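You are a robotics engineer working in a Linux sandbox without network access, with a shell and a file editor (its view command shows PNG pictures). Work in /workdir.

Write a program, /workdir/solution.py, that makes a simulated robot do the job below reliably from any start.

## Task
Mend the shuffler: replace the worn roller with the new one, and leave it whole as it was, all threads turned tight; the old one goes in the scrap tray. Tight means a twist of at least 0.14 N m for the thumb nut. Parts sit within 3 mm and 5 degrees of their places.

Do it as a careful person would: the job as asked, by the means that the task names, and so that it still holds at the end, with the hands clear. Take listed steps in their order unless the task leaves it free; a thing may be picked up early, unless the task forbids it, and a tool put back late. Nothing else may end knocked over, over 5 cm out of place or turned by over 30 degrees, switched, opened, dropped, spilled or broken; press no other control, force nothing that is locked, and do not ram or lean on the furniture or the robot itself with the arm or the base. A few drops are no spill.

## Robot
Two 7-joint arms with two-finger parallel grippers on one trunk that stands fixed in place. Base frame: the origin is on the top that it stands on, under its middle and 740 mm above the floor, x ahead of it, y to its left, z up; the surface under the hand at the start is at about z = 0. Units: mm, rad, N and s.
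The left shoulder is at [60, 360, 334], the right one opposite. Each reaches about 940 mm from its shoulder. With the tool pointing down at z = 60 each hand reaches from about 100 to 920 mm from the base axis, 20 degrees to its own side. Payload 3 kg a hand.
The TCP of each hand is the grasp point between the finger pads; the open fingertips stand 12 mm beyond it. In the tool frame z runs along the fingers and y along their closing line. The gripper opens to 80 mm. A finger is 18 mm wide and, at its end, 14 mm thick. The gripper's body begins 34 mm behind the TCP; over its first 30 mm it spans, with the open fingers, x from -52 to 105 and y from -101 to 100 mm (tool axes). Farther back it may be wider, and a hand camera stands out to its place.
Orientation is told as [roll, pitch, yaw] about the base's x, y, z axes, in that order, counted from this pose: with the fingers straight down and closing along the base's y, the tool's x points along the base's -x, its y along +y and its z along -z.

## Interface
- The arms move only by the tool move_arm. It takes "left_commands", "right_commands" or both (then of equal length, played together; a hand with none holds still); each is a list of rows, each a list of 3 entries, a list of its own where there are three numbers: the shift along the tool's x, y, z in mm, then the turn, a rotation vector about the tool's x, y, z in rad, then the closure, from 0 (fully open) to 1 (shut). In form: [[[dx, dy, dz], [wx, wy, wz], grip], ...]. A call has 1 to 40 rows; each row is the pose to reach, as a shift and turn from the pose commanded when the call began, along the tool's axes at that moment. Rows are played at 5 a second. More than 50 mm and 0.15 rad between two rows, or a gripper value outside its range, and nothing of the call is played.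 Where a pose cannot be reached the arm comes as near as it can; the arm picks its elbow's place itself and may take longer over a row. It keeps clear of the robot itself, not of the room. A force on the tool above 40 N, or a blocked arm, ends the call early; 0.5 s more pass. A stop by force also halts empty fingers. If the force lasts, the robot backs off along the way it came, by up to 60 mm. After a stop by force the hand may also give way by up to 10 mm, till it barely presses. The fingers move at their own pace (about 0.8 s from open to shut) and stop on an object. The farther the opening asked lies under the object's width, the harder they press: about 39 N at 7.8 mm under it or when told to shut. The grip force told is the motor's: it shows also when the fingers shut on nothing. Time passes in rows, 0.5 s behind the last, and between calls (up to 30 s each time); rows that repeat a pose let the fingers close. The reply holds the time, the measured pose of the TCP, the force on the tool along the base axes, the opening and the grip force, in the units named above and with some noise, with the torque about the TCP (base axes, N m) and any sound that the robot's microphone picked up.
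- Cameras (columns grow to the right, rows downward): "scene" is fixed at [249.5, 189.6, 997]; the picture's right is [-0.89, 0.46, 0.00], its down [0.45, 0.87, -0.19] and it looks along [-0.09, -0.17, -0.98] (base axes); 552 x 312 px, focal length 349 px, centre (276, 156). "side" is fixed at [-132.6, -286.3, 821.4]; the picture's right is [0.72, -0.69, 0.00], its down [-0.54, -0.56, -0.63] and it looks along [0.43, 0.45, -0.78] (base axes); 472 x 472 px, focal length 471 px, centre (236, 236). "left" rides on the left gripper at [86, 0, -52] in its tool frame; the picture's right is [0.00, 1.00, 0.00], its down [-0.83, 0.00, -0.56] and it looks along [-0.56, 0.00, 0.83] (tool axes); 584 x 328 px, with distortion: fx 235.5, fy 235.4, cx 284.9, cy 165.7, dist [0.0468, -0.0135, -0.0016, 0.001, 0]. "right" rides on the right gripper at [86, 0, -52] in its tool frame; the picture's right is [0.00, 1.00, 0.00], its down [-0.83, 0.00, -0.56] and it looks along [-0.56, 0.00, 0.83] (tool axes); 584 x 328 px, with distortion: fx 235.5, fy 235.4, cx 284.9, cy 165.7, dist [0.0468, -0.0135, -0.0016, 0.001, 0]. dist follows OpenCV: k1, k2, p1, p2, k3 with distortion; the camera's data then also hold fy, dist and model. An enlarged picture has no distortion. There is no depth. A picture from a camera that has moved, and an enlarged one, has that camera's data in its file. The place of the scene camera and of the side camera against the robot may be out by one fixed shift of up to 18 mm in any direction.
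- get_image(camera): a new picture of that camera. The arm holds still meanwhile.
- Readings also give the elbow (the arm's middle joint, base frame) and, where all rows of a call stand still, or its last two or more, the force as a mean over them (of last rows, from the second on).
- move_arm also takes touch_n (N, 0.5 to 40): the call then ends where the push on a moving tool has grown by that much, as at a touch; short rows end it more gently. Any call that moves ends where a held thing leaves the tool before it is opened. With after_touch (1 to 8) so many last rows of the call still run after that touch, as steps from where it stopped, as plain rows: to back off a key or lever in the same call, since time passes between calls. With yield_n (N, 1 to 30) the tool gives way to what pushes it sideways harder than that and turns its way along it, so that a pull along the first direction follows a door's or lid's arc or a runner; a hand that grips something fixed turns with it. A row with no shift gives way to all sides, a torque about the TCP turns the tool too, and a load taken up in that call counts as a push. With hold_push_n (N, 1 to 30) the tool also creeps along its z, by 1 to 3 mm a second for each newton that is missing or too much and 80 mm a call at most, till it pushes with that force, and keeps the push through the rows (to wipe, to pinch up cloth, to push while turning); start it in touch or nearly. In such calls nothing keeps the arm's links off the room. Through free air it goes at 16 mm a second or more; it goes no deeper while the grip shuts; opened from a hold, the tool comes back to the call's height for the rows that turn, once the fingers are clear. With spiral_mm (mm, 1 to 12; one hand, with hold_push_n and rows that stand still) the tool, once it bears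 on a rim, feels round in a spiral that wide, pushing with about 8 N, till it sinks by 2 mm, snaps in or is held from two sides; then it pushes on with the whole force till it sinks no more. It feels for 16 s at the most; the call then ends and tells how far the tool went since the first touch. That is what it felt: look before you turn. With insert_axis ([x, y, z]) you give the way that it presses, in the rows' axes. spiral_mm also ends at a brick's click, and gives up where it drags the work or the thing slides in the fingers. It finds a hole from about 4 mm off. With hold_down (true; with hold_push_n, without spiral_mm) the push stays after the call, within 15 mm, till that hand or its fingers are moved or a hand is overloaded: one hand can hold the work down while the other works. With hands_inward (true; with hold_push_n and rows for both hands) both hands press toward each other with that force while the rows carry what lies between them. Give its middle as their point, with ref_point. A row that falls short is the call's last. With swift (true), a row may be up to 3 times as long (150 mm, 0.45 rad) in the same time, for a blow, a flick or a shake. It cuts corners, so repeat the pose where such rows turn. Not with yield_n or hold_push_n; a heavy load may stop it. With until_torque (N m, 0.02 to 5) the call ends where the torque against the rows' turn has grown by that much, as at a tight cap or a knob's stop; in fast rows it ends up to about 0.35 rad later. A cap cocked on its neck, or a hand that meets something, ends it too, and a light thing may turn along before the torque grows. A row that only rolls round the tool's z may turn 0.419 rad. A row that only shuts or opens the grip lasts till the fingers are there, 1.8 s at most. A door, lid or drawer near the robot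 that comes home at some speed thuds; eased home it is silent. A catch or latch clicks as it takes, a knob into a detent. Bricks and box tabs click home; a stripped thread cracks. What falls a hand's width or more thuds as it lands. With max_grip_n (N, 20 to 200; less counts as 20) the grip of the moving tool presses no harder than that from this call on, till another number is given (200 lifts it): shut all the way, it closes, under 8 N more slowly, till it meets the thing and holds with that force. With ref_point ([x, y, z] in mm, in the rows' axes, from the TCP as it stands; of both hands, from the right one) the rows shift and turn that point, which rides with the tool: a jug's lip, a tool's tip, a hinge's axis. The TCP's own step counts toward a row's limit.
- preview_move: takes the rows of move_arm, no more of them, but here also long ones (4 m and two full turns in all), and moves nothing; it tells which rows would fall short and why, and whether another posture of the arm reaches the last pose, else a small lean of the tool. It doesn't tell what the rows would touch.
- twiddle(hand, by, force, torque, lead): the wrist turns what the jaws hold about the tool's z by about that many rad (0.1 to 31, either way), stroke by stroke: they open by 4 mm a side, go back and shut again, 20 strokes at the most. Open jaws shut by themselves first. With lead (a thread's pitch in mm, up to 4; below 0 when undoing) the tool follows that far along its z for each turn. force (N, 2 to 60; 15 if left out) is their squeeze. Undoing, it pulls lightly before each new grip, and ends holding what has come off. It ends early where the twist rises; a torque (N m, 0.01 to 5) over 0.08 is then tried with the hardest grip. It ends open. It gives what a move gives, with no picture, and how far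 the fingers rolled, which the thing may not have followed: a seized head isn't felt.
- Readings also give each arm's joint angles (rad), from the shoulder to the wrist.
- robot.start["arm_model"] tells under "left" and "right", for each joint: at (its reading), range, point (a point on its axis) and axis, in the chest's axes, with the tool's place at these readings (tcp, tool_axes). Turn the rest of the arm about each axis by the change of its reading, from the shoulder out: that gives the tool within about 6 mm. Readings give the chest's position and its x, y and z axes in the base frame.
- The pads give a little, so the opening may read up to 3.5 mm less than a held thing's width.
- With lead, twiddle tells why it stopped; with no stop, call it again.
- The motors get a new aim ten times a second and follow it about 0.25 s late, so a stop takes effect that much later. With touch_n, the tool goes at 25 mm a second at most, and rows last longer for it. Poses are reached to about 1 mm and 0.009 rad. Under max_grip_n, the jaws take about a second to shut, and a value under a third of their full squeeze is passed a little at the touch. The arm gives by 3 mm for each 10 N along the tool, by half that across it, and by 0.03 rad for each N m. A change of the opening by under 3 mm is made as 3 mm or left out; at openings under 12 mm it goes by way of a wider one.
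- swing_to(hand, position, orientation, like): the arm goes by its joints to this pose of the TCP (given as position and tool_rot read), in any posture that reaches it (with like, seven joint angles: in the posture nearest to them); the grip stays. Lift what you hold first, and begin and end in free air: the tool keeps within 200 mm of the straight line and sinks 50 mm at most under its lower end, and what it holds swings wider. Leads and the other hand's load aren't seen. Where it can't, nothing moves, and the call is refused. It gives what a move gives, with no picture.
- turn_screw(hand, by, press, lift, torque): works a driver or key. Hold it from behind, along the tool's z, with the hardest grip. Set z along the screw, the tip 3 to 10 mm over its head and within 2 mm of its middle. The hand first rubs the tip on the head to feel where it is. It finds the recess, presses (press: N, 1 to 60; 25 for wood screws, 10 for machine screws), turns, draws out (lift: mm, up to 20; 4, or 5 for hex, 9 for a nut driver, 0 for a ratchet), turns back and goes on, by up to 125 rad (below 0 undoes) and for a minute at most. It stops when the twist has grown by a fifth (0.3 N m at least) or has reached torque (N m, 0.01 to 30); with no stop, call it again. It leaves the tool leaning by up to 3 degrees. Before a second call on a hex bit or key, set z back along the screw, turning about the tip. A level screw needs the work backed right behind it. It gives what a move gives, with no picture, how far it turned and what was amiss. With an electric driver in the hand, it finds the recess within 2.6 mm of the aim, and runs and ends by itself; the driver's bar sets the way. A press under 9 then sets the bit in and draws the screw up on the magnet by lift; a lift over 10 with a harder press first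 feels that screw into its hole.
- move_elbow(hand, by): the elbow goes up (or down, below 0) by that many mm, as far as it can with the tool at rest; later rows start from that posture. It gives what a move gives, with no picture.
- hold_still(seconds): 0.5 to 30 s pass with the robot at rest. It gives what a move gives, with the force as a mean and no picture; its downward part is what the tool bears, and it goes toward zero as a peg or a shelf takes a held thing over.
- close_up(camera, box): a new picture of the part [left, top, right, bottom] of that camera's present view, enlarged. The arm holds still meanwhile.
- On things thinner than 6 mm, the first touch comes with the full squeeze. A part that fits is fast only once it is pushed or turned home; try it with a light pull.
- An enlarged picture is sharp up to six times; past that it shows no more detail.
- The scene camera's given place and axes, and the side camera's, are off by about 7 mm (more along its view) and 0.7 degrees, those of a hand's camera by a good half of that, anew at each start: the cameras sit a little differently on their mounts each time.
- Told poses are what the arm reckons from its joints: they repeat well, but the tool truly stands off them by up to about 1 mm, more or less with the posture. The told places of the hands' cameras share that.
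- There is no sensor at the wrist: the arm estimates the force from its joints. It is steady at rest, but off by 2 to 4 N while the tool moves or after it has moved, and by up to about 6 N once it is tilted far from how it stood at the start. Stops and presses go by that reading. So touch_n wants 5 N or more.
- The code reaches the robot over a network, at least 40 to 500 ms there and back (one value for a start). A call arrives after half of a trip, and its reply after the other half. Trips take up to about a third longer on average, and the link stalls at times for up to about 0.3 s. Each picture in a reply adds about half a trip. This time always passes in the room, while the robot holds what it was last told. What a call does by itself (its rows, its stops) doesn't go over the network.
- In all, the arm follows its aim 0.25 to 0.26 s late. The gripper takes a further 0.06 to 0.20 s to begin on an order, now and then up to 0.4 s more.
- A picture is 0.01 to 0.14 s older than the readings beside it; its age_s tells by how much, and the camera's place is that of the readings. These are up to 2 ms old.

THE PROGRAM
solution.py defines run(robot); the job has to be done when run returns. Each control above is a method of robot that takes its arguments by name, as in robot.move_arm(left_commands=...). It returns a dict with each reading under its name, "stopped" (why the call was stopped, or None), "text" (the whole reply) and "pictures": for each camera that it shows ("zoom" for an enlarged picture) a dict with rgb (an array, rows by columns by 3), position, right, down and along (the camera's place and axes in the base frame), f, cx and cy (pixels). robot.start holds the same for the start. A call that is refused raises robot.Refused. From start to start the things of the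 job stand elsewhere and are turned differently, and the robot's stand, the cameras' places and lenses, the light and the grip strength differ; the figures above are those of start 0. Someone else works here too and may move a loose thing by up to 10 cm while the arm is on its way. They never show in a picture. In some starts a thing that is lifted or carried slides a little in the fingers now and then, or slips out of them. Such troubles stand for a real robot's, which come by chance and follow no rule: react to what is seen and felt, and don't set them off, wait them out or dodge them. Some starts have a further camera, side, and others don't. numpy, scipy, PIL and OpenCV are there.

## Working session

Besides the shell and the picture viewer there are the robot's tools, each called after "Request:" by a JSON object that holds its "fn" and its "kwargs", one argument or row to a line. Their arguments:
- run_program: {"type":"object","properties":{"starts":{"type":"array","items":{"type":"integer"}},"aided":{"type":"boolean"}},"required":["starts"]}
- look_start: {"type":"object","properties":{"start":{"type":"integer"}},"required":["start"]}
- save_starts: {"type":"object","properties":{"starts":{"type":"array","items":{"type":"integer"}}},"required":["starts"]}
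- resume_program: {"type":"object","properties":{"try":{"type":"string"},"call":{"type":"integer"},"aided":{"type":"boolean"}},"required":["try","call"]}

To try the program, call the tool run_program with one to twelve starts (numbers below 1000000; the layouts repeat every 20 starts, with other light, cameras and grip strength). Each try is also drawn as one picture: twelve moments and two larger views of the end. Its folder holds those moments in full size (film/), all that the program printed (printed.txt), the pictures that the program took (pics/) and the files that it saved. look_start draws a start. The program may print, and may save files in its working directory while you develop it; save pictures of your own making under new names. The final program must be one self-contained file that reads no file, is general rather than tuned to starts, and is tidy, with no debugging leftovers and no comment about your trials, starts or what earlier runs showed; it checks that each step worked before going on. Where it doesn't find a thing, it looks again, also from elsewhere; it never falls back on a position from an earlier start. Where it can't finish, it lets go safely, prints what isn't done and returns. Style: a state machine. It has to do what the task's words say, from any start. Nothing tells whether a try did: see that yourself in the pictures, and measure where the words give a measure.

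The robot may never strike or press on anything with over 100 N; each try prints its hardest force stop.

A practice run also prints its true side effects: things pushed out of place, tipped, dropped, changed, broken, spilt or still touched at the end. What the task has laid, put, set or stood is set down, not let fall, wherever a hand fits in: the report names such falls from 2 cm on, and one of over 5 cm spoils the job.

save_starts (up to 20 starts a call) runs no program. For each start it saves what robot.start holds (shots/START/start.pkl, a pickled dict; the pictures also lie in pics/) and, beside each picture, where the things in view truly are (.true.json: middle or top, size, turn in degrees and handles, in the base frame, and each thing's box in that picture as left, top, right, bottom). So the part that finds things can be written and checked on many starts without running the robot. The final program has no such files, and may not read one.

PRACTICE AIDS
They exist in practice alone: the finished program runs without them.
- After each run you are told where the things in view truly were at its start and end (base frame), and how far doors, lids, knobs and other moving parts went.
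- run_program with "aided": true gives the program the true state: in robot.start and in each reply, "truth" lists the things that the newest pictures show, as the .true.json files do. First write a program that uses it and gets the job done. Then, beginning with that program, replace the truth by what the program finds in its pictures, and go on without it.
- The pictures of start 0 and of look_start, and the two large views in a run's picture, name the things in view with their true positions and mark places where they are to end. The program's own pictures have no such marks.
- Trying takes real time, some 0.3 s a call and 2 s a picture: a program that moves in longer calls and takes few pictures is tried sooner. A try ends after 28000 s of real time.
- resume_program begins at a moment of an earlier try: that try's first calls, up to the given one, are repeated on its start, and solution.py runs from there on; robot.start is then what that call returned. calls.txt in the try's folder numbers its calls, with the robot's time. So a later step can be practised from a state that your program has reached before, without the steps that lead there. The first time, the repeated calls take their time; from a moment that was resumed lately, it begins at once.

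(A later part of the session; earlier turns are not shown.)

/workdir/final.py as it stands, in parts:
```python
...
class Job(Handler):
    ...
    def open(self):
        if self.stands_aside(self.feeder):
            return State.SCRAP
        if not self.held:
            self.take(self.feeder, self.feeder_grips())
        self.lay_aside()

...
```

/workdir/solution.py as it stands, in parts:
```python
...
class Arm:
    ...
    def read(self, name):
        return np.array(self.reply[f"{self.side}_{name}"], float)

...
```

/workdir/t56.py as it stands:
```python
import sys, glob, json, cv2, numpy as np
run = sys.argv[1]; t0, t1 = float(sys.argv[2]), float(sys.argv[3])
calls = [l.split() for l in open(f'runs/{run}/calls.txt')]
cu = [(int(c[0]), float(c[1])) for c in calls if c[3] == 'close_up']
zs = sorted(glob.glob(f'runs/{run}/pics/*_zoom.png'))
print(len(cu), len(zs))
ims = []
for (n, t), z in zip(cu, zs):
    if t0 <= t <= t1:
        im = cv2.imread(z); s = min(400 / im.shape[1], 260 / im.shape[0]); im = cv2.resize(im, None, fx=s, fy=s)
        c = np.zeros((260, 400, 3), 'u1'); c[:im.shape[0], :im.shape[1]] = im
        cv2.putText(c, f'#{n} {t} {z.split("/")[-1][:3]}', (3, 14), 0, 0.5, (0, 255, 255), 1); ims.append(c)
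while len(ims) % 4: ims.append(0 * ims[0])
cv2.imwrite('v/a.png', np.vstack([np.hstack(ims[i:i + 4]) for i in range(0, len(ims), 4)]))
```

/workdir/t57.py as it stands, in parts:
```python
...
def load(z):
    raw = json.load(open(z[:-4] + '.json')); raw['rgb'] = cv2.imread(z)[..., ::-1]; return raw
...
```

Request:
{"fn": "run_program", "kwargs": {
  "starts": [1064,1065,1066,1067,1068,1069,1070,1071,1072,1073]
}}

```text
start 1064: the program ran to its end; ended at 1730 s after 729 calls; force stops 0; side effects: none; picture: runs/064_start1064/film.png
truly, at the start (base frame, mm): card shuffler middle [296.0, 141.0, 46.0], turned -113.0 degrees; card feeder middle [313.0, 183.0, 90.0], turned -113.0 degrees; feed roller middle [323.0, 207.0, 69.0], turned -113.0 degrees; new roller middle [196.0, 326.0, 19.0], turned -65.0 degrees; thumb nut middle [260.0, 207.0, 91.0], turned -113.0 degrees; thumb nut middle [367.0, 162.0, 91.0], turned -113.0 degrees; worn roller middle [304.0, 161.0, 69.0], turned -113.0 degrees; scrap tray top [305.0, -100.0, 4.0], turned -90.0 degrees; leaflet middle [598.0, 173.0, 133.0], turned -99.0 degrees; scrap tray middle [305.0, -100.0, 13.0], turned -90.0 degrees
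truly, at the end (base frame, mm): card shuffler middle [295.0, 140.0, 46.0], turned -112.0 degrees; card feeder middle [313.0, 182.0, 90.0], turned -112.0 degrees; feed roller middle [321.0, 206.0, 69.0], turned -112.0 degrees; new roller middle [302.0, 160.0, 69.0], turned -112.0 degrees; thumb nut middle [258.0, 205.0, 91.0], turned 71.0 degrees; thumb nut middle [366.0, 162.0, 91.0], turned 70.0 degrees; worn roller middle [305.0, -99.0, 15.0], turned -111.0 degrees; scrap tray top [305.0, -100.0, 4.0], turned -90.0 degrees; scrap tray middle [305.0, -100.0, 13.0], turned -90.0 degrees
While screwing the thumb nuts tight: the thumb nut is not where it was.
While screwing the thumb nuts tight: the thumb nut does not lie as it did.
While screwing the thumb nuts tight: a thumb nut does not stand upright yet.
While screwing the thumb nuts tight: a thumb nut had to be set upright.
The shuffler is mended.

start 1065: the program ran to its end; ended at 1282 s after 464 calls; force stops 0; side effects: none; picture: runs/064_start1065/film.png
truly, at the start (base frame, mm): card shuffler middle [268.0, 117.0, 46.0], turned -116.0 degrees; card feeder middle [288.0, 159.0, 90.0], turned -116.0 degrees; feed roller middle [300.0, 182.0, 69.0], turned -116.0 degrees; new roller middle [361.0, 333.0, 19.0], turned -57.0 degrees; thumb nut middle [237.0, 185.0, 91.0], turned -116.0 degrees; thumb nut middle [341.0, 134.0, 91.0], turned -116.0 degrees; worn roller middle [278.0, 137.0, 69.0], turned -116.0 degrees; scrap tray top [305.0, -150.0, 4.0], turned -90.0 degrees; leaflet middle [544.0, -20.0, 133.0], turned -84.0 degrees; roller rest middle [361.0, 334.0, 11.0], turned -57.0 degrees; scrap tray middle [305.0, -150.0, 13.0], turned -90.0 degrees
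truly, at the end (base frame, mm): card shuffler middle [266.0, 116.0, 46.0], turned -115.0 degrees; card feeder middle [287.0, 157.0, 90.0], turned -116.0 degrees; feed roller middle [297.0, 181.0, 69.0], turned -115.0 degrees; new roller middle [276.0, 136.0, 69.0], turned -115.0 degrees; thumb nut middle [234.0, 183.0, 91.0], turned 63.0 degrees; thumb nut middle [339.0, 134.0, 91.0], turned -55.0 degrees; worn roller middle [304.0, -149.0, 15.0], turned -117.0 degrees; scrap tray top [305.0, -150.0, 4.0], turned -90.0 degrees; leaflet middle [544.0, -20.0, 133.0], turned -84.0 degrees; scrap tray middle [305.0, -150.0, 13.0], turned -90.0 degrees
While putting the card feeder back: the card feeder is not where it was.
The shuffler is mended.

start 1066: the program ran to its end; ended at 1360 s after 447 calls; force stops 0; side effects: none; picture: runs/064_start1066/film.png
truly, at the start (base frame, mm): card shuffler middle [236.0, 104.0, 46.0], turned -94.0 degrees; card feeder middle [239.0, 150.0, 90.0], turned -94.0 degrees; feed roller middle [241.0, 175.0, 69.0], turned -94.0 degrees; new roller middle [253.0, 306.0, 19.0], turned -73.0 degrees; thumb nut middle [181.0, 155.0, 91.0], turned -94.0 degrees; thumb nut middle [297.0, 146.0, 91.0], turned -94.0 degrees; worn roller middle [237.0, 125.0, 69.0], turned -94.0 degrees; scrap tray top [205.0, -200.0, 4.0], turned -90.0 degrees; leaflet middle [479.0, 87.0, 133.0], turned -94.0 degrees; roller rest middle [253.0, 306.0, 11.0], turned -73.0 degrees
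truly, at the end (base frame, mm): card shuffler middle [234.0, 101.0, 46.0], turned -93.0 degrees; card feeder middle [238.0, 147.0, 90.0], turned -94.0 degrees; feed roller middle [238.0, 173.0, 69.0], turned -93.0 degrees; new roller middle [236.0, 124.0, 69.0], turned -93.0 degrees; thumb nut middle [179.0, 152.0, 91.0], turned -91.0 degrees; thumb nut middle [295.0, 145.0, 91.0], turned -32.0 degrees; worn roller middle [200.0, -187.0, 15.0], turned 140.0 degrees; scrap tray top [205.0, -200.0, 4.0], turned -90.0 degrees; leaflet middle [479.0, 87.0, 133.0], turned -94.0 degrees; scrap tray middle [205.0, -200.0, 13.0], turned -90.0 degrees
The shuffler is mended.

start 1067: the program ran to its end; ended at 1628 s after 617 calls; force stops 0; side effects: none; picture: runs/064_start1067/film.png
truly, at the start (base frame, mm): card shuffler middle [293.0, 104.0, 46.0], turned -68.0 degrees; card feeder middle [275.0, 147.0, 90.0], turned -68.0 degrees; feed roller middle [266.0, 171.0, 69.0], turned -68.0 degrees; new roller middle [107.0, 204.0, 19.0], turned -78.0 degrees; thumb nut middle [221.0, 126.0, 91.0], turned -68.0 degrees; thumb nut middle [329.0, 169.0, 91.0], turned -68.0 degrees; worn roller middle [285.0, 124.0, 69.0], turned -68.0 degrees; scrap tray top [255.0, -150.0, 4.0], turned -90.0 degrees; leaflet middle [516.0, 84.0, 133.0], turned -89.0 degrees
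truly, at the end (base frame, mm): card shuffler middle [291.0, 101.0, 46.0], turned -66.0 degrees; card feeder middle [274.0, 143.0, 90.0], turned -66.0 degrees; feed roller middle [263.0, 167.0, 69.0], turned -66.0 degrees; new roller middle [282.0, 121.0, 69.0], turned 113.0 degrees; thumb nut middle [219.0, 121.0, 91.0], turned -35.0 degrees; thumb nut middle [326.0, 167.0, 91.0], turned -48.0 degrees; worn roller middle [254.0, -132.0, 15.0], turned 93.0 degrees; scrap tray top [255.0, -150.0, 4.0], turned -90.0 degrees; leaflet middle [516.0, 84.0, 133.0], turned -89.0 degrees; scrap tray middle [255.0, -150.0, 13.0], turned -90.0 degrees
While fitting the new roller: the new roller has to be taken another way.
While screwing the thumb nuts tight: the thumb nut is not where it was.
While screwing the thumb nuts tight: the thumb nut does not lie as it did.
While screwing the thumb nuts tight: a thumb nut had to be set upright.
The shuffler is mended.

start 1068: the program ran to its end; ended at 1274 s after 491 calls; force stops 0; side effects: none; picture: runs/064_start1068/film.png
truly, at the start (base frame, mm): card shuffler middle [172.0, 52.0, 46.0], turned -80.0 degrees; card feeder middle [164.0, 97.0, 90.0], turned -80.0 degrees; feed roller middle [160.0, 122.0, 69.0], turned -80.0 degrees; new roller middle [354.0, 311.0, 19.0], turned -125.0 degrees; thumb nut middle [107.0, 88.0, 91.0], turned -80.0 degrees; thumb nut middle [221.0, 108.0, 91.0], turned -80.0 degrees; worn roller middle [169.0, 73.0, 69.0], turned -80.0 degrees; scrap tray top [392.0, 46.0, 4.0], turned -45.0 degrees; leaflet middle [616.0, 146.0, 133.0], turned -95.0 degrees; roller rest middle [354.0, 312.0, 11.0], turned -125.0 degrees; scrap tray middle [392.0, 46.0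, 13.0], turned -45.0 degrees
truly, at the end (base frame, mm): card shuffler middle [172.0, 50.0, 46.0], turned -80.0 degrees; card feeder middle [165.0, 95.0, 90.0], turned -80.0 degrees; feed roller middle [160.0, 120.0, 69.0], turned -80.0 degrees; new roller middle [168.0, 72.0, 69.0], turned -80.0 degrees; thumb nut middle [107.0, 86.0, 91.0], turned 79.0 degrees; thumb nut middle [221.0, 107.0, 91.0], turned -17.0 degrees; worn roller middle [391.0, 47.0, 15.0], turned -84.0 degrees; scrap tray top [392.0, 46.0, 4.0], turned -45.0 degrees; scrap tray middle [392.0, 46.0, 13.0], turned -45.0 degrees
The shuffler is mended.

start 1069: the program ran to its end; ended at 1409 s after 429 calls; force stops 0; side effects: none; picture: runs/064_start1069/film.png
truly, at the start (base frame, mm): card shuffler middle [388.0, 4.0, 46.0], turned -121.0 degrees; card feeder middle [412.0, 44.0, 90.0], turned -121.0 degrees; feed roller middle [425.0, 65.0, 69.0], turned -121.0 degrees; new roller middle [312.0, 256.0, 19.0], turned -83.0 degrees; thumb nut middle [363.0, 75.0, 91.0], turned -121.0 degrees; thumb nut middle [462.0, 14.0, 91.0], turned -121.0 degrees; worn roller middle [399.0, 23.0, 69.0], turned -121.0 degrees; scrap tray top [305.0, -250.0, 4.0], turned -90.0 degrees; leaflet middle [638.0, 34.0, 133.0], turned -96.0 degrees; roller rest middle [312.0, 257.0, 11.0], turned -83.0 degrees
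truly, at the end (base frame, mm): card shuffler middle [385.0, 3.0, 46.0], turned -120.0 degrees; card feeder middle [407.0, 43.0, 90.0], turned -120.0 degrees; feed roller middle [421.0, 65.0, 69.0], turned -120.0 degrees; new roller middle [396.0, 22.0, 69.0], turned -120.0 degrees; thumb nut middle [358.0, 73.0, 91.0], turned 155.0 degrees; thumb nut middle [459.0, 15.0, 91.0], turned -81.0 degrees; worn roller middle [302.0, -233.0, 15.0], turned -62.0 degrees; scrap tray top [305.0, -250.0, 4.0], turned -90.0 degrees; scrap tray middle [305.0, -250.0, 13.0], turned -90.0 degrees; leaflet middle [638.0, 34.0, 133.0], turned -96.0 degrees
The shuffler is mended.

start 1070: the program ran to its end; ended at 1466 s after 511 calls; force stops 0; side effects: none; picture: runs/064_start1070/film.png
truly, at the start (base frame, mm): card shuffler middle [243.0, 47.0, 46.0], turned -72.0 degrees; card feeder middle [228.0, 91.0, 90.0], turned -72.0 degrees; feed roller middle [220.0, 115.0, 69.0], turned -72.0 degrees; new roller middle [358.0, 271.0, 19.0], turned -56.0 degrees; thumb nut middle [173.0, 74.0, 91.0], turned -72.0 degrees; thumb nut middle [283.0, 110.0, 91.0], turned -72.0 degrees; worn roller middle [236.0, 68.0, 69.0], turned -72.0 degrees; scrap tray top [255.0, -200.0, 4.0], turned -90.0 degrees; leaflet middle [542.0, -23.0, 133.0], turned -75.0 degrees; roller rest middle [358.0, 271.0, 11.0], turned -56.0 degrees; scrap tray middle [255.0, -200.0, 13.0], turned -90.0 degrees
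truly, at the end (base frame, mm): card shuffler middle [246.0, 45.0, 46.0], turned -69.0 degrees; card feeder middle [230.0, 88.0, 90.0], turned -69.0 degrees; feed roller middle [220.0, 111.0, 69.0], turned -69.0 degrees; new roller middle [239.0, 66.0, 69.0], turned -69.0 degrees; thumb nut middle [175.0, 67.0, 91.0], turned 114.0 degrees; thumb nut middle [283.0, 110.0, 91.0], turned 28.0 degrees; worn roller middle [253.0, -185.0, 15.0], turned 130.0 degrees; scrap tray top [255.0, -200.0, 4.0], turned -90.0 degrees; leaflet middle [542.0, -23.0, 133.0], turned -75.0 degrees; scrap tray middle [255.0, -200.0, 13.0], turned -90.0 degrees
The shuffler is mended.

start 1071: the program ran to its end; ended at 1724 s after 698 calls; force stops 0; side effects: none; picture: runs/064_start1071/film.png
truly, at the start (base frame, mm): card shuffler middle [277.0, 42.0, 46.0], turned -26.0 degrees; card feeder middle [236.0, 62.0, 90.0], turned -26.0 degrees; feed roller middle [213.0, 73.0, 69.0], turned -26.0 degrees; new roller middle [273.0, 275.0, 19.0], turned -62.0 degrees; thumb nut middle [210.0, 11.0, 91.0], turned -26.0 degrees; thumb nut middle [260.0, 115.0, 91.0], turned -26.0 degrees; worn roller middle [258.0, 52.0, 69.0], turned -26.0 degrees; scrap tray top [305.0, -200.0, 4.0], turned -90.0 degrees; leaflet middle [607.0, 22.0, 133.0], turned -92.0 degrees; scrap tray middle [305.0, -200.0, 13.0], turned -90.0 degrees
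truly, at the end (base frame, mm): card shuffler middle [276.0, 41.0, 46.0], turned -26.0 degrees; card feeder middle [235.0, 61.0, 90.0], turned -26.0 degrees; feed roller middle [212.0, 72.0, 69.0], turned -26.0 degrees; new roller middle [256.0, 50.0, 69.0], turned -25.0 degrees; thumb nut middle [209.0, 9.0, 91.0], turned 172.0 degrees; thumb nut middle [259.0, 114.0, 91.0], turned 53.0 degrees; worn roller middle [305.0, -199.0, 15.0], turned 121.0 degrees; scrap tray top [305.0, -200.0, 4.0], turned -90.0 degrees; scrap tray middle [305.0, -200.0, 13.0], turned -90.0 degrees; leaflet middle [607.0, 22.0, 133.0], turned -92.0 degrees
While screwing the thumb nuts tight: the thumb nut is not where it was.
While screwing the thumb nuts tight: the thumb nut does not lie as it did.
While screwing the thumb nuts tight: a thumb nut does not stand upright yet.
While screwing the thumb nuts tight: a thumb nut had to be set upright.
The shuffler is mended.

start 1072: the program ran to its end; ended at 2254 s after 504 calls; force stops 0; side effects: none; picture: runs/064_start1072/film.png
truly, at the start (base frame, mm): card shuffler middle [220.0, 149.0, 46.0], turned -18.0 degrees; card feeder middle [176.0, 163.0, 90.0], turned -18.0 degrees; feed roller middle [152.0, 171.0, 69.0], turned -18.0 degrees; new roller middle [344.0, 323.0, 19.0], turned -85.0 degrees; thumb nut middle [157.0, 108.0, 91.0], turned -18.0 degrees; thumb nut middle [193.0, 219.0, 91.0], turned -18.0 degrees; worn roller middle [199.0, 156.0, 69.0], turned -18.0 degrees; scrap tray top [305.0, -150.0, 4.0], turned -90.0 degrees; leaflet middle [558.0, 179.0, 133.0], turned -100.0 degrees; roller rest middle [344.0, 324.0, 11.0], turned -85.0 degrees
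truly, at the end (base frame, mm): card shuffler middle [220.0, 144.0, 46.0], turned -16.0 degrees; card feeder middle [175.0, 157.0, 90.0], turned -16.0 degrees; feed roller middle [151.0, 163.0, 69.0], turned -16.0 degrees; new roller middle [198.0, 150.0, 69.0], turned -16.0 degrees; thumb nut middle [159.0, 101.0, 91.0], turned 4.0 degrees; thumb nut middle [190.0, 212.0, 91.0], turned -39.0 degrees; worn roller middle [305.0, -150.0, 15.0], turned -5.0 degrees; scrap tray top [305.0, -150.0, 4.0], turned -90.0 degrees; scrap tray middle [305.0, -150.0, 13.0], turned -90.0 degrees
While screwing the thumb nuts tight: a thumb nut is not tight yet.
The shuffler is mended.

start 1073: the program ran to its end; ended at 1274 s after 456 calls; force stops 0; side effects: none; picture: runs/064_start1073/film.png
truly, at the start (base frame, mm): card shuffler middle [322.0, 86.0, 46.0], turned -139.0 degrees; card feeder middle [357.0, 116.0, 90.0], turned -139.0 degrees; feed roller middle [376.0, 133.0, 69.0], turned -139.0 degrees; new roller middle [241.0, 268.0, 19.0], turned -109.0 degrees; thumb nut middle [319.0, 161.0, 91.0], turned -139.0 degrees; thumb nut middle [396.0, 74.0, 91.0], turned -139.0 degrees; worn roller middle [338.0, 100.0, 69.0], turned -139.0 degrees; scrap tray top [255.0, -200.0, 4.0], turned -90.0 degrees; leaflet middle [587.0, -69.0, 133.0], turned -84.0 degrees; scrap tray middle [255.0, -200.0, 13.0], turned -90.0 degrees
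truly, at the end (base frame, mm): card shuffler middle [321.0, 84.0, 46.0], turned -139.0 degrees; card feeder middle [356.0, 114.0, 90.0], turned -139.0 degrees; feed roller middle [375.0, 131.0, 69.0], turned -139.0 degrees; new roller middle [337.0, 99.0, 69.0], turned -139.0 degrees; thumb nut middle [318.0, 159.0, 91.0], turned -45.0 degrees; thumb nut middle [394.0, 72.0, 91.0], turned 77.0 degrees; worn roller middle [253.0, -184.0, 15.0], turned 131.0 degrees; scrap tray top [255.0, -200.0, 4.0], turned -90.0 degrees; leaflet middle [587.0, -69.0, 133.0], turned -84.0 degrees; scrap tray middle [255.0, -200.0, 13.0], turned -90.0 degrees
The shuffler is mended.
```

```bash
cd /workdir; cmp solution.py final_064.py && echo same; grep -l "thumb nut does not lie as it did" runs/04[457]_*/printed.txt runs/05[345]_*/printed.txt; python3 - <<'E'
import glob, json, cv2, numpy as np
from final import *
for run in ('064_start1064','064_start1067','064_start1071'):
    calls = [l.split() for l in open(f'runs/{run}/calls.txt')]
    tw = [float(c[1]) for c in calls if c[3]=='twiddle']; print(run, tw)
E
```

```text
same
runs/045_start1019/printed.txt
runs/053_start1030/printed.txt
064_start1064 [153.9, 230.2, 263.5, 387.4, 463.1, 509.6, 1027.2, 1089.6, 1125.1, 1137.8, 1582.3, 1645.6, 1682.8, 1692.1]
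064_start1067 [150.3, 225.5, 272.9, 397.9, 472.7, 518.5, 1232.0, 1294.9, 1331.8, 1340.9, 1481.3, 1543.1, 1580.7, 1588.6]
064_start1071 [295.0, 422.3, 497.1, 570.0, 609.8, 1340.3, 1402.4, 1439.4, 1448.6, 1586.6, 1649.6, 1674.9, 1683.8]
```

View /workdir/runs/064_start1071/film.png

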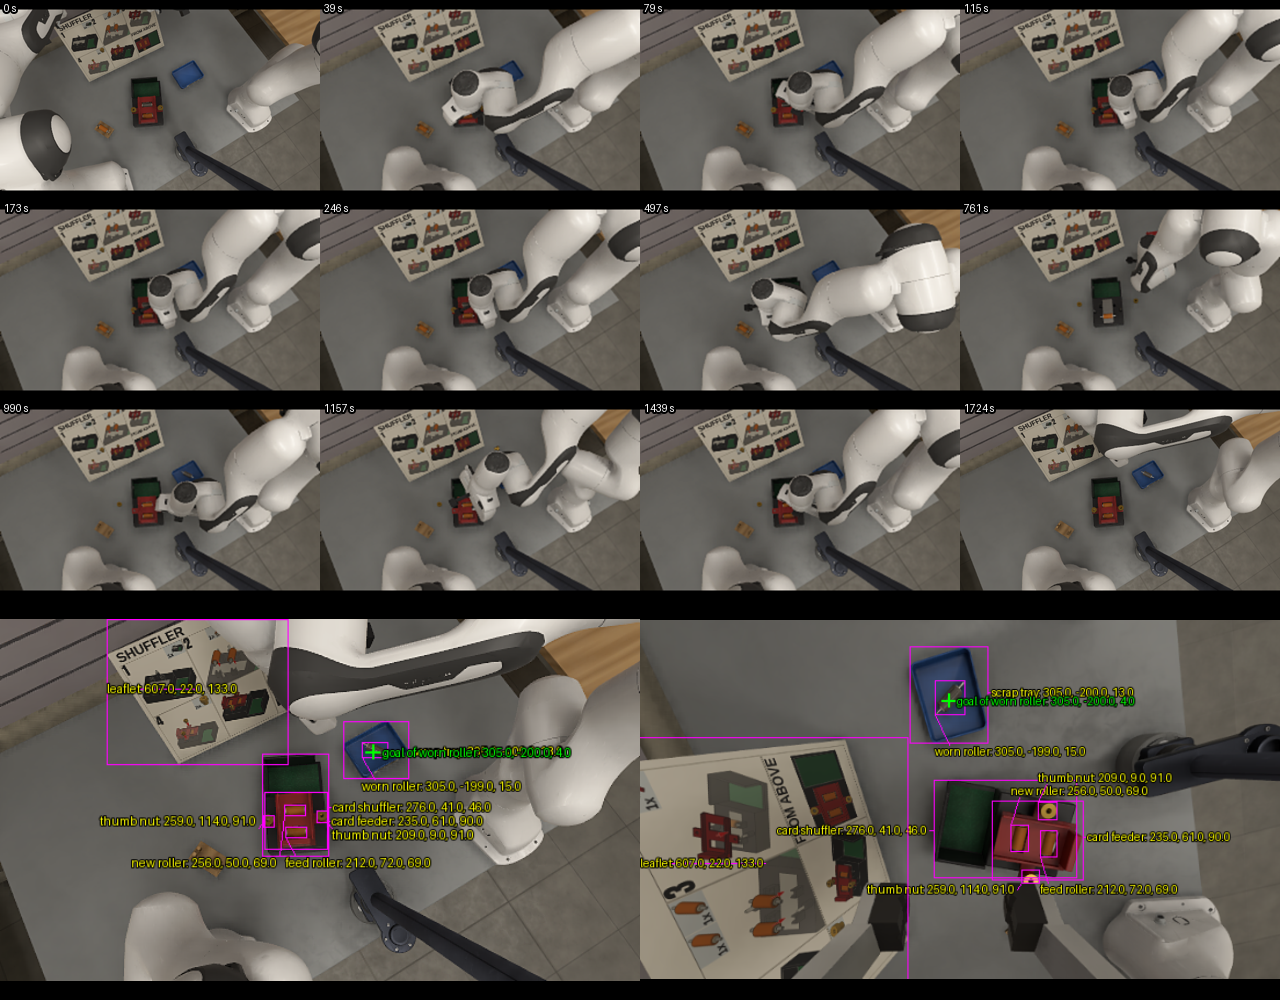

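```bash
cd /workdir; python3 t56.py 064_start1071 965 1015; awk '$2>965 && $2<1000' runs/064_start1071/calls.txt | paste - - - -
```

```text
124 124
404 966.2 s hold_still	405 966.5 s close_up	406 967.3 s preview_move	407 968.9 s move_arm
408 970.2 s hold_still	409 970.4 s close_up	410 971.2 s preview_move	411 975.4 s move_arm
412 976.7 s hold_still	413 976.9 s close_up	414 978.1 s preview_move	415 981.9 s move_arm
416 983.1 s hold_still	417 983.4 s close_up	418 984.8 s hold_still	419 985.1 s close_up
420 985.7 s preview_move	421 987.5 s move_arm	422 988.7 s hold_still	423 989.0 s close_up
424 990.5 s hold_still	425 990.7 s close_up	426 991.3 s preview_move	427 992.9 s move_arm
428 994.1 s hold_still	429 994.4 s close_up	430 994.9 s preview_move	431 997.3 s move_arm
432 998.5 s move_arm	433 999.7 s hold_still		
```

View /workdir/v/a.png

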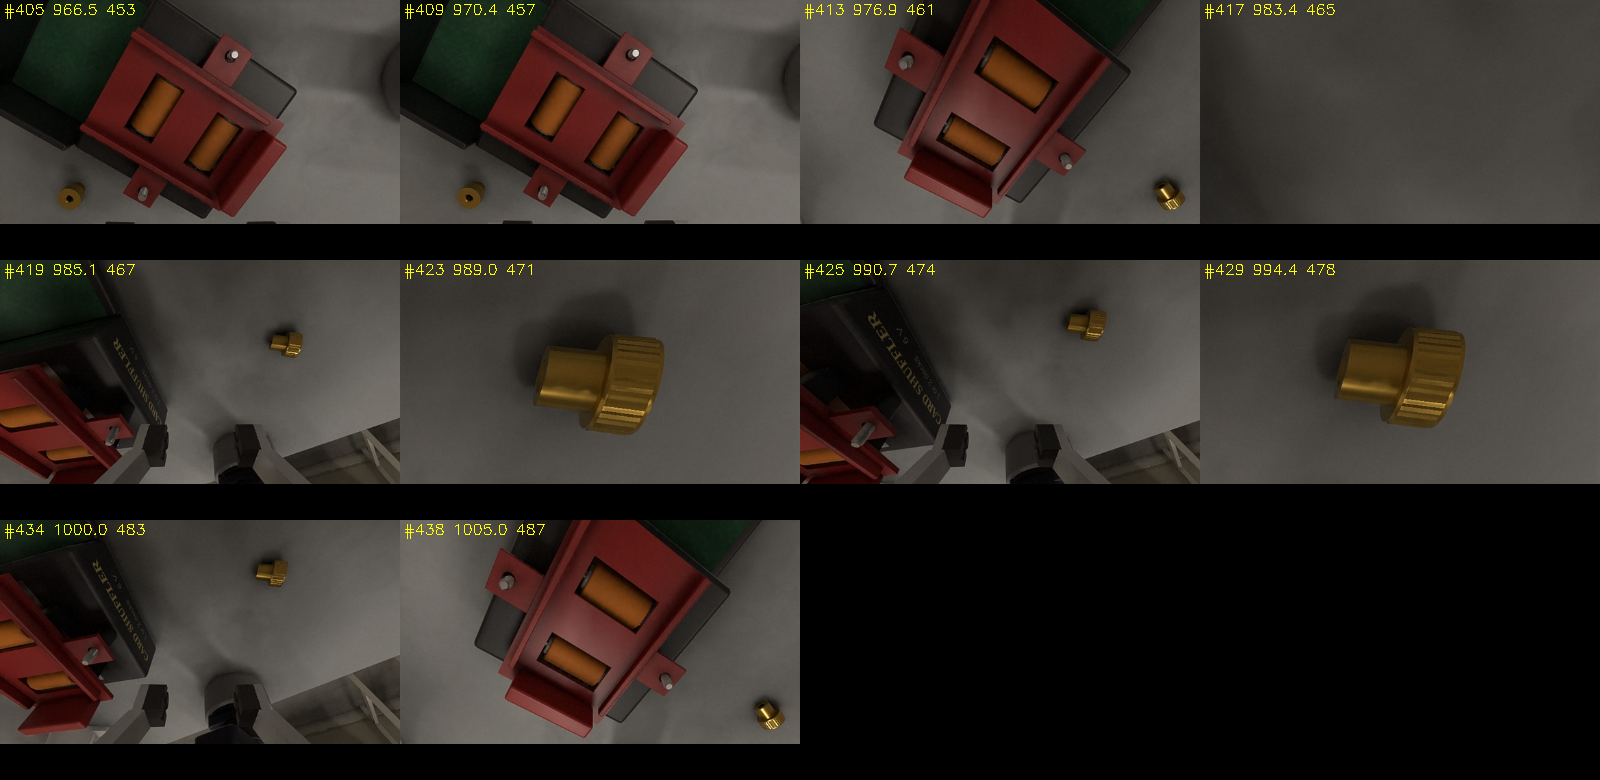

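```bash
cd /workdir; python3 t56.py 064_start1071 935 967; awk '$2>945 && $2<967' runs/064_start1071/calls.txt | paste - - - -; python3 - <<'E'
import glob, json, numpy as np
zs = sorted(glob.glob('runs/064_start1071/pics/*_zoom.json'))
calls = [l.split() for l in open('runs/064_start1071/calls.txt')]
cu = [(int(c[0]), float(c[1])) for c in calls if c[3] == 'close_up']
for (n,t),z in zip(cu,zs):
    if 935<t<967:
        d=json.load(open(z)); print(n,t,np.round(d['position']).tolist())
E
```

```text
124 124
389 946.1 s move_arm	390 947.4 s hold_still	391 947.6 s close_up	392 949.2 s move_arm
393 949.5 s preview_move	394 954.7 s move_arm	395 955.9 s hold_still	396 956.2 s close_up
397 956.7 s preview_move	398 959.1 s move_arm	399 960.2 s move_arm	400 961.5 s hold_still
401 961.8 s close_up	402 962.4 s preview_move	403 965.0 s move_arm	404 966.2 s hold_still
405 966.5 s close_up			
383 936.2 [214.0, 24.0, 265.0]
387 941.9 [199.0, -118.0, 157.0]
391 947.6 [180.0, -61.0, 156.0]
396 956.2 [230.0, -165.0, 110.0]
401 961.8 [229.0, -165.0, 140.0]
405 966.5 [237.0, 21.0, 265.0]
```

View /workdir/v/a.png

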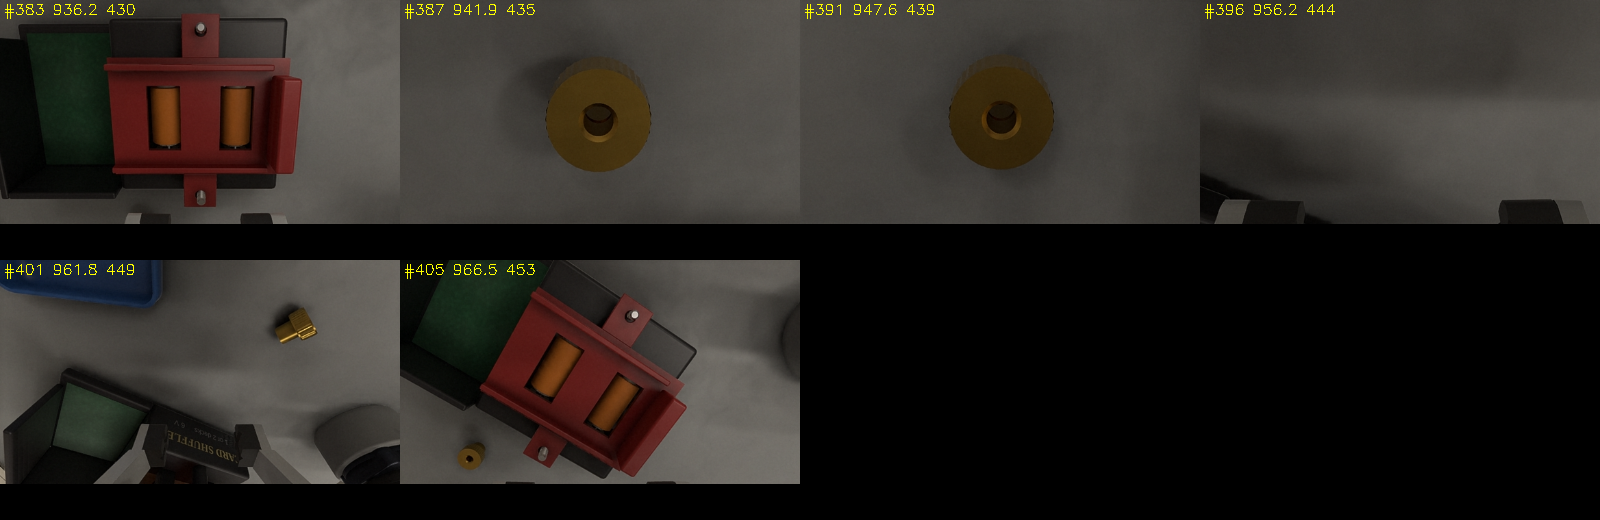

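```bash
cd /workdir; python3 - <<'E'
import ast, re, collections
s = open('solution.py').read(); t = ast.parse(s)
names = collections.Counter(re.findall(r'[A-Za-z_]\w*', s))
defs = [n.name for n in ast.walk(t) if isinstance(n, (ast.FunctionDef, ast.ClassDef))]
defs += [x.id for n in t.body if isinstance(n, ast.Assign) for tg in n.targets for x in ast.walk(tg) if isinstance(x, ast.Name)]
defs += [a.asname or a.name for n in t.body if isinstance(n, (ast.Import, ast.ImportFrom)) for a in n.names]
print('used once:', [d for d in defs if names[d] < 2])
print('longest line', max(map(len, s.splitlines())), 'lines', len(s.splitlines()))
E
grep -n -E "open\(|truth|pickle|imwrite|getcwd|TODO|layout|debug" solution.py; grep -n "print(" solution.py; cmp solution.py final_064.py && echo same
```

```text
used once: ['park', 'survey', 'calibrate', 'unscrew', 'fit_roller', 'close', 'screw', 'inspect', 'recover']
longest line 126 lines 1910
1657:    def open(self):
1573:                print(f"While {step.value}: {trouble}.")
1580:        print("The shuffler is mended.")
1585:        print("Not done:", "; ".join(step.value for step in steps[steps.index(state):-2]) + ".")
same
```

Request:
{"fn": "run_program", "kwargs": {
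  "starts": [1074,1075,1076,1077,1078,1079,1080,1081,1082,1083]
}}

```text
start 1074: the program ran to its end; ended at 1324 s after 428 calls; force stops 0; side effects: none; picture: runs/065_start1074/film.png
truly, at the start (base frame, mm): card shuffler middle [349.0, 133.0, 46.0], turned -109.0 degrees; card feeder middle [365.0, 176.0, 90.0], turned -109.0 degrees; feed roller middle [373.0, 200.0, 69.0], turned -109.0 degrees; new roller middle [375.0, 320.0, 19.0], turned -110.0 degrees; thumb nut middle [310.0, 196.0, 91.0], turned -109.0 degrees; thumb nut middle [420.0, 158.0, 91.0], turned -109.0 degrees; worn roller middle [356.0, 153.0, 69.0], turned -109.0 degrees; scrap tray top [305.0, -150.0, 4.0], turned -90.0 degrees; leaflet middle [602.0, 237.0, 133.0], turned -101.0 degrees; scrap tray middle [305.0, -150.0, 13.0], turned -90.0 degrees; roller rest middle [375.0, 321.0, 11.0], turned -110.0 degrees
truly, at the end (base frame, mm): card shuffler middle [346.0, 129.0, 46.0], turned -109.0 degrees; card feeder middle [362.0, 173.0, 90.0], turned -110.0 degrees; feed roller middle [370.0, 197.0, 69.0], turned -109.0 degrees; new roller middle [354.0, 150.0, 69.0], turned -109.0 degrees; thumb nut middle [307.0, 193.0, 91.0], turned 162.0 degrees; thumb nut middle [417.0, 154.0, 91.0], turned 133.0 degrees; worn roller middle [305.0, -149.0, 15.0], turned -117.0 degrees; scrap tray top [305.0, -150.0, 4.0], turned -90.0 degrees; scrap tray middle [305.0, -150.0, 13.0], turned -90.0 degrees
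The shuffler is mended.

start 1075: the program ran to its end; ended at 1324 s after 459 calls; force stops 0; side effects: none; picture: runs/065_start1075/film.png
truly, at the start (base frame, mm): card shuffler middle [328.0, 75.0, 46.0], turned -73.0 degrees; card feeder middle [314.0, 119.0, 90.0], turned -73.0 degrees; feed roller middle [307.0, 143.0, 69.0], turned -73.0 degrees; new roller middle [193.0, 294.0, 19.0], turned -92.0 degrees; thumb nut middle [259.0, 103.0, 91.0], turned -73.0 degrees; thumb nut middle [370.0, 137.0, 91.0], turned -73.0 degrees; worn roller middle [321.0, 96.0, 69.0], turned -73.0 degrees; scrap tray top [305.0, -150.0, 4.0], turned -90.0 degrees; leaflet middle [586.0, 136.0, 133.0], turned -97.0 degrees; scrap tray middle [305.0, -150.0, 13.0], turned -90.0 degrees; roller rest middle [193.0, 294.0, 11.0], turned -92.0 degrees
truly, at the end (base frame, mm): card shuffler middle [325.0, 72.0, 46.0], turned -71.0 degrees; card feeder middle [311.0, 115.0, 90.0], turned -71.0 degrees; feed roller middle [302.0, 139.0, 69.0], turned -71.0 degrees; new roller middle [317.0, 93.0, 69.0], turned -71.0 degrees; thumb nut middle [255.0, 97.0, 91.0], turned 66.0 degrees; thumb nut middle [364.0, 135.0, 91.0], turned 162.0 degrees; worn roller middle [305.0, -151.0, 15.0], turned -72.0 degrees; scrap tray top [305.0, -150.0, 4.0], turned -90.0 degrees; scrap tray middle [305.0, -150.0, 13.0], turned -90.0 degrees; leaflet middle [586.0, 136.0, 133.0], turned -97.0 degrees
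The shuffler is mended.

start 1076: the program ran to its end; ended at 1313 s after 492 calls; force stops 0; side effects: none; picture: runs/065_start1076/film.png
truly, at the start (base frame, mm): card shuffler middle [402.0, 170.0, 46.0], turned -117.0 degrees; card feeder middle [423.0, 211.0, 90.0], turned -117.0 degrees; feed roller middle [435.0, 234.0, 69.0], turned -117.0 degrees; new roller middle [171.0, 269.0, 19.0], turned -67.0 degrees; thumb nut middle [372.0, 238.0, 91.0], turned -117.0 degrees; thumb nut middle [475.0, 186.0, 91.0], turned -117.0 degrees; worn roller middle [412.0, 189.0, 69.0], turned -117.0 degrees; scrap tray top [305.0, -100.0, 4.0], turned -90.0 degrees; leaflet middle [645.0, 264.0, 133.0], turned -91.0 degrees
truly, at the end (base frame, mm): card shuffler middle [401.0, 169.0, 46.0], turned -117.0 degrees; card feeder middle [422.0, 210.0, 90.0], turned -118.0 degrees; feed roller middle [434.0, 233.0, 69.0], turned -117.0 degrees; new roller middle [411.0, 189.0, 69.0], turned -117.0 degrees; thumb nut middle [371.0, 237.0, 91.0], turned -87.0 degrees; thumb nut middle [474.0, 185.0, 91.0], turned -54.0 degrees; worn roller middle [306.0, -99.0, 15.0], turned -110.0 degrees; scrap tray top [305.0, -100.0, 4.0], turned -90.0 degrees; scrap tray middle [305.0, -100.0, 13.0], turned -90.0 degrees
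While fitting the new roller: the new roller has to be taken another way.
The shuffler is mended.

start 1077: the program ran to its end; ended at 1335 s after 462 calls; force stops 0; side effects: none; picture: runs/065_start1077/film.png
truly, at the start (base frame, mm): card shuffler middle [286.0, 81.0, 46.0], turned -82.0 degrees; card feeder middle [279.0, 127.0, 90.0], turned -82.0 degrees; feed roller middle [276.0, 152.0, 69.0], turned -82.0 degrees; new roller middle [232.0, 259.0, 19.0], turned -125.0 degrees; thumb nut middle [222.0, 120.0, 91.0], turned -82.0 degrees; thumb nut middle [337.0, 136.0, 91.0], turned -82.0 degrees; worn roller middle [283.0, 103.0, 69.0], turned -82.0 degrees; scrap tray top [205.0, -200.0, 4.0], turned -90.0 degrees; leaflet middle [545.0, -39.0, 133.0], turned -93.0 degrees; roller rest middle [233.0, 259.0, 11.0], turned -125.0 degrees
truly, at the end (base frame, mm): card shuffler middle [283.0, 78.0, 46.0], turned -80.0 degrees; card feeder middle [276.0, 123.0, 90.0], turned -80.0 degrees; feed roller middle [271.0, 148.0, 69.0], turned -80.0 degrees; new roller middle [280.0, 100.0, 69.0], turned -80.0 degrees; thumb nut middle [218.0, 114.0, 91.0], turned -46.0 degrees; thumb nut middle [332.0, 134.0, 91.0], turned -148.0 degrees; worn roller middle [202.0, -205.0, 15.0], turned 136.0 degrees; scrap tray top [205.0, -200.0, 4.0], turned -90.0 degrees; leaflet middle [545.0, -39.0, 133.0], turned -93.0 degrees; scrap tray middle [205.0, -200.0, 13.0], turned -90.0 degrees
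While putting the worn roller in the scrap tray: the scrap tray is not where it was.
The shuffler is mended.

start 1078: the program ran to its end; ended at 1404 s after 609 calls; force stops 0; side effects: none; picture: runs/065_start1078/film.png
truly, at the start (base frame, mm): card shuffler middle [308.0, 166.0, 46.0], turned -118.0 degrees; card feeder middle [330.0, 207.0, 90.0], turned -118.0 degrees; feed roller middle [342.0, 229.0, 69.0], turned -118.0 degrees; new roller middle [194.0, 418.0, 19.0], turned -118.0 degrees; thumb nut middle [279.0, 235.0, 91.0], turned -118.0 degrees; thumb nut middle [381.0, 180.0, 91.0], turned -118.0 degrees; worn roller middle [318.0, 185.0, 69.0], turned -118.0 degrees; scrap tray top [305.0, -50.0, 4.0], turned -90.0 degrees; leaflet middle [585.0, 95.0, 133.0], turned -105.0 degrees; roller rest middle [194.0, 418.0, 11.0], turned -118.0 degrees; scrap tray middle [305.0, -50.0, 13.0], turned -90.0 degrees
truly, at the end (base frame, mm): card shuffler middle [307.0, 166.0, 46.0], turned -118.0 degrees; card feeder middle [329.0, 207.0, 90.0], turned -118.0 degrees; feed roller middle [341.0, 229.0, 69.0], turned -118.0 degrees; new roller middle [318.0, 186.0, 69.0], turned -118.0 degrees; thumb nut middle [278.0, 234.0, 91.0], turned -53.0 degrees; thumb nut middle [381.0, 180.0, 91.0], turned -82.0 degrees; worn roller middle [305.0, -49.0, 15.0], turned -128.0 degrees; scrap tray top [305.0, -50.0, 4.0], turned -90.0 degrees; scrap tray middle [305.0, -50.0, 13.0], turned -90.0 degrees; leaflet middle [585.0, 95.0, 133.0], turned -105.0 degrees
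The shuffler is mended.

start 1079: the program ran to its end; ended at 1803 s after 629 calls; force stops 0; side effects: none; picture: runs/065_start1079/film.png
truly, at the start (base frame, mm): card shuffler middle [348.0, 36.0, 46.0], turned -118.0 degrees; card feeder middle [370.0, 76.0, 90.0], turned -118.0 degrees; feed roller middle [382.0, 99.0, 69.0], turned -118.0 degrees; new roller middle [324.0, 254.0, 19.0], turned -67.0 degrees; thumb nut middle [319.0, 104.0, 91.0], turned -118.0 degrees; thumb nut middle [421.0, 50.0, 91.0], turned -118.0 degrees; worn roller middle [358.0, 55.0, 69.0], turned -118.0 degrees; scrap tray top [255.0, -200.0, 4.0], turned -90.0 degrees; leaflet middle [576.0, 68.0, 133.0], turned -90.0 degrees; roller rest middle [324.0, 255.0, 11.0], turned -67.0 degrees; scrap tray middle [255.0, -200.0, 13.0], turned -90.0 degrees
truly, at the end (base frame, mm): card shuffler middle [345.0, 34.0, 46.0], turned -117.0 degrees; card feeder middle [366.0, 75.0, 90.0], turned -117.0 degrees; feed roller middle [378.0, 98.0, 69.0], turned -117.0 degrees; new roller middle [355.0, 54.0, 69.0], turned -117.0 degrees; thumb nut middle [315.0, 103.0, 91.0], turned 21.0 degrees; thumb nut middle [418.0, 50.0, 91.0], turned -83.0 degrees; worn roller middle [252.0, -184.0, 15.0], turned 131.0 degrees; scrap tray top [255.0, -200.0, 4.0], turned -90.0 degrees; leaflet middle [576.0, 68.0, 133.0], turned -90.0 degrees; scrap tray middle [255.0, -200.0, 13.0], turned -90.0 degrees
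While screwing the thumb nuts tight: the thumb nut slipped out of the fingers.
While screwing the thumb nuts tight: a thumb nut does not stand upright yet.
While screwing the thumb nuts tight: a thumb nut does not stand upright yet.
While screwing the thumb nuts tight: a thumb nut had to be set upright.
The shuffler is mended.

start 1080: the program ran to its end; ended at 1384 s after 427 calls; force stops 0; side effects: none; picture: runs/065_start1080/film.png
truly, at the start (base frame, mm): card shuffler middle [313.0, 132.0, 46.0], turned -84.0 degrees; card feeder middle [308.0, 178.0, 90.0], turned -84.0 degrees; feed roller middle [305.0, 203.0, 69.0], turned -84.0 degrees; new roller middle [296.0, 302.0, 19.0], turned -112.0 degrees; thumb nut middle [250.0, 172.0, 91.0], turned -84.0 degrees; thumb nut middle [365.0, 185.0, 91.0], turned -84.0 degrees; worn roller middle [310.0, 153.0, 69.0], turned -84.0 degrees; scrap tray top [205.0, -150.0, 4.0], turned -90.0 degrees; leaflet middle [560.0, 22.0, 133.0], turned -90.0 degrees; roller rest middle [296.0, 302.0, 11.0], turned -112.0 degrees; scrap tray middle [205.0, -150.0, 13.0], turned -90.0 degrees
truly, at the end (base frame, mm): card shuffler middle [311.0, 130.0, 46.0], turned -83.0 degrees; card feeder middle [306.0, 176.0, 90.0], turned -83.0 degrees; feed roller middle [303.0, 201.0, 69.0], turned -83.0 degrees; new roller middle [308.0, 153.0, 69.0], turned -83.0 degrees; thumb nut middle [248.0, 170.0, 91.0], turned -49.0 degrees; thumb nut middle [363.0, 184.0, 91.0], turned -62.0 degrees; worn roller middle [202.0, -134.0, 15.0], turned 124.0 degrees; scrap tray top [205.0, -150.0, 4.0], turned -90.0 degrees; leaflet middle [560.0, 22.0, 133.0], turned -90.0 degrees; scrap tray middle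 [205.0, -150.0, 13.0], turned -90.0 degrees
The shuffler is mended.

start 1081: the program ran to its end; ended at 1286 s after 479 calls; force stops 0; side effects: none; picture: runs/065_start1081/film.png
truly, at the start (base frame, mm): card shuffler middle [174.0, 101.0, 46.0], turned -91.0 degrees; card feeder middle [175.0, 147.0, 90.0], turned -91.0 degrees; feed roller middle [175.0, 172.0, 69.0], turned -91.0 degrees; new roller middle [265.0, 297.0, 19.0], turned -82.0 degrees; thumb nut middle [117.0, 149.0, 91.0], turned -91.0 degrees; thumb nut middle [233.0, 147.0, 91.0], turned -91.0 degrees; worn roller middle [174.0, 122.0, 69.0], turned -91.0 degrees; scrap tray top [205.0, -200.0, 4.0], turned -90.0 degrees; leaflet middle [493.0, 184.0, 133.0], turned -76.0 degrees; roller rest middle [265.0, 298.0, 11.0], turned -82.0 degrees
truly, at the end (base frame, mm): card shuffler middle [173.0, 98.0, 46.0], turned -90.0 degrees; card feeder middle [174.0, 144.0, 90.0], turned -90.0 degrees; feed roller middle [173.0, 170.0, 69.0], turned -90.0 degrees; new roller middle [173.0, 120.0, 69.0], turned -90.0 degrees; thumb nut middle [115.0, 146.0, 91.0], turned 3.0 degrees; thumb nut middle [231.0, 145.0, 91.0], turned -175.0 degrees; worn roller middle [201.0, -205.0, 15.0], turned 137.0 degrees; scrap tray top [205.0, -200.0, 4.0], turned -90.0 degrees; leaflet middle [493.0, 184.0, 133.0], turned -76.0 degrees; scrap tray middle [205.0, -200.0, 13.0], turned -90.0 degrees
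The shuffler is mended.

start 1082: the program ran to its end; ended at 1438 s after 453 calls; force stops 0; side effects: none; picture: runs/065_start1082/film.png
truly, at the start (base frame, mm): card shuffler middle [389.0, 54.0, 46.0], turned -114.0 degrees; card feeder middle [408.0, 96.0, 90.0], turned -114.0 degrees; feed roller middle [418.0, 119.0, 69.0], turned -114.0 degrees; new roller middle [391.0, 243.0, 19.0], turned -103.0 degrees; thumb nut middle [355.0, 121.0, 91.0], turned -114.0 degrees; thumb nut middle [461.0, 73.0, 91.0], turned -114.0 degrees; worn roller middle [398.0, 73.0, 69.0], turned -114.0 degrees; scrap tray top [305.0, -200.0, 4.0], turned -90.0 degrees; leaflet middle [660.0, -31.0, 133.0], turned -90.0 degrees; roller rest middle [391.0, 244.0, 11.0], turned -103.0 degrees
truly, at the end (base frame, mm): card shuffler middle [387.0, 52.0, 46.0], turned -114.0 degrees; card feeder middle [407.0, 94.0, 90.0], turned -114.0 degrees; feed roller middle [416.0, 117.0, 69.0], turned -114.0 degrees; new roller middle [396.0, 73.0, 69.0], turned -114.0 degrees; thumb nut middle [353.0, 119.0, 91.0], turned 159.0 degrees; thumb nut middle [459.0, 71.0, 91.0], turned -110.0 degrees; worn roller middle [304.0, -183.0, 15.0], turned -32.0 degrees; scrap tray top [305.0, -200.0, 4.0], turned -90.0 degrees; scrap tray middle [305.0, -200.0, 13.0], turned -90.0 degrees; leaflet middle [660.0, -31.0, 133.0], turned -90.0 degrees
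While putting the worn roller in the scrap tray: the worn roller sits differently in the fingers.
The shuffler is mended.

start 1083: the program ran to its end; ended at 1317 s after 512 calls; force stops 0; side effects: none; picture: runs/065_start1083/film.png
truly, at the start (base frame, mm): card shuffler middle [228.0, 97.0, 46.0], turned -141.0 degrees; card feeder middle [264.0, 126.0, 90.0], turned -141.0 degrees; feed roller middle [283.0, 142.0, 69.0], turned -141.0 degrees; new roller middle [216.0, 288.0, 19.0], turned -70.0 degrees; thumb nut middle [228.0, 172.0, 91.0], turned -141.0 degrees; thumb nut middle [301.0, 82.0, 91.0], turned -141.0 degrees; worn roller middle [244.0, 111.0, 69.0], turned -141.0 degrees; scrap tray top [255.0, -200.0, 4.0], turned -90.0 degrees; leaflet middle [598.0, 137.0, 133.0], turned -92.0 degrees; roller rest middle [216.0, 289.0, 11.0], turned -70.0 degrees
truly, at the end (base frame, mm): card shuffler middle [226.0, 93.0, 46.0], turned -143.0 degrees; card feeder middle [263.0, 121.0, 90.0], turned -143.0 degrees; feed roller middle [283.0, 136.0, 69.0], turned -143.0 degrees; new roller middle [244.0, 106.0, 69.0], turned -143.0 degrees; thumb nut middle [229.0, 167.0, 91.0], turned -128.0 degrees; thumb nut middle [299.0, 75.0, 91.0], turned 84.0 degrees; worn roller middle [251.0, -184.0, 15.0], turned -50.0 degrees; scrap tray top [255.0, -200.0, 4.0], turned -90.0 degrees; scrap tray middle [255.0, -200.0, 13.0], turned -90.0 degrees
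While fitting the new roller: the new roller has to be taken another way.
The shuffler is mended.
```

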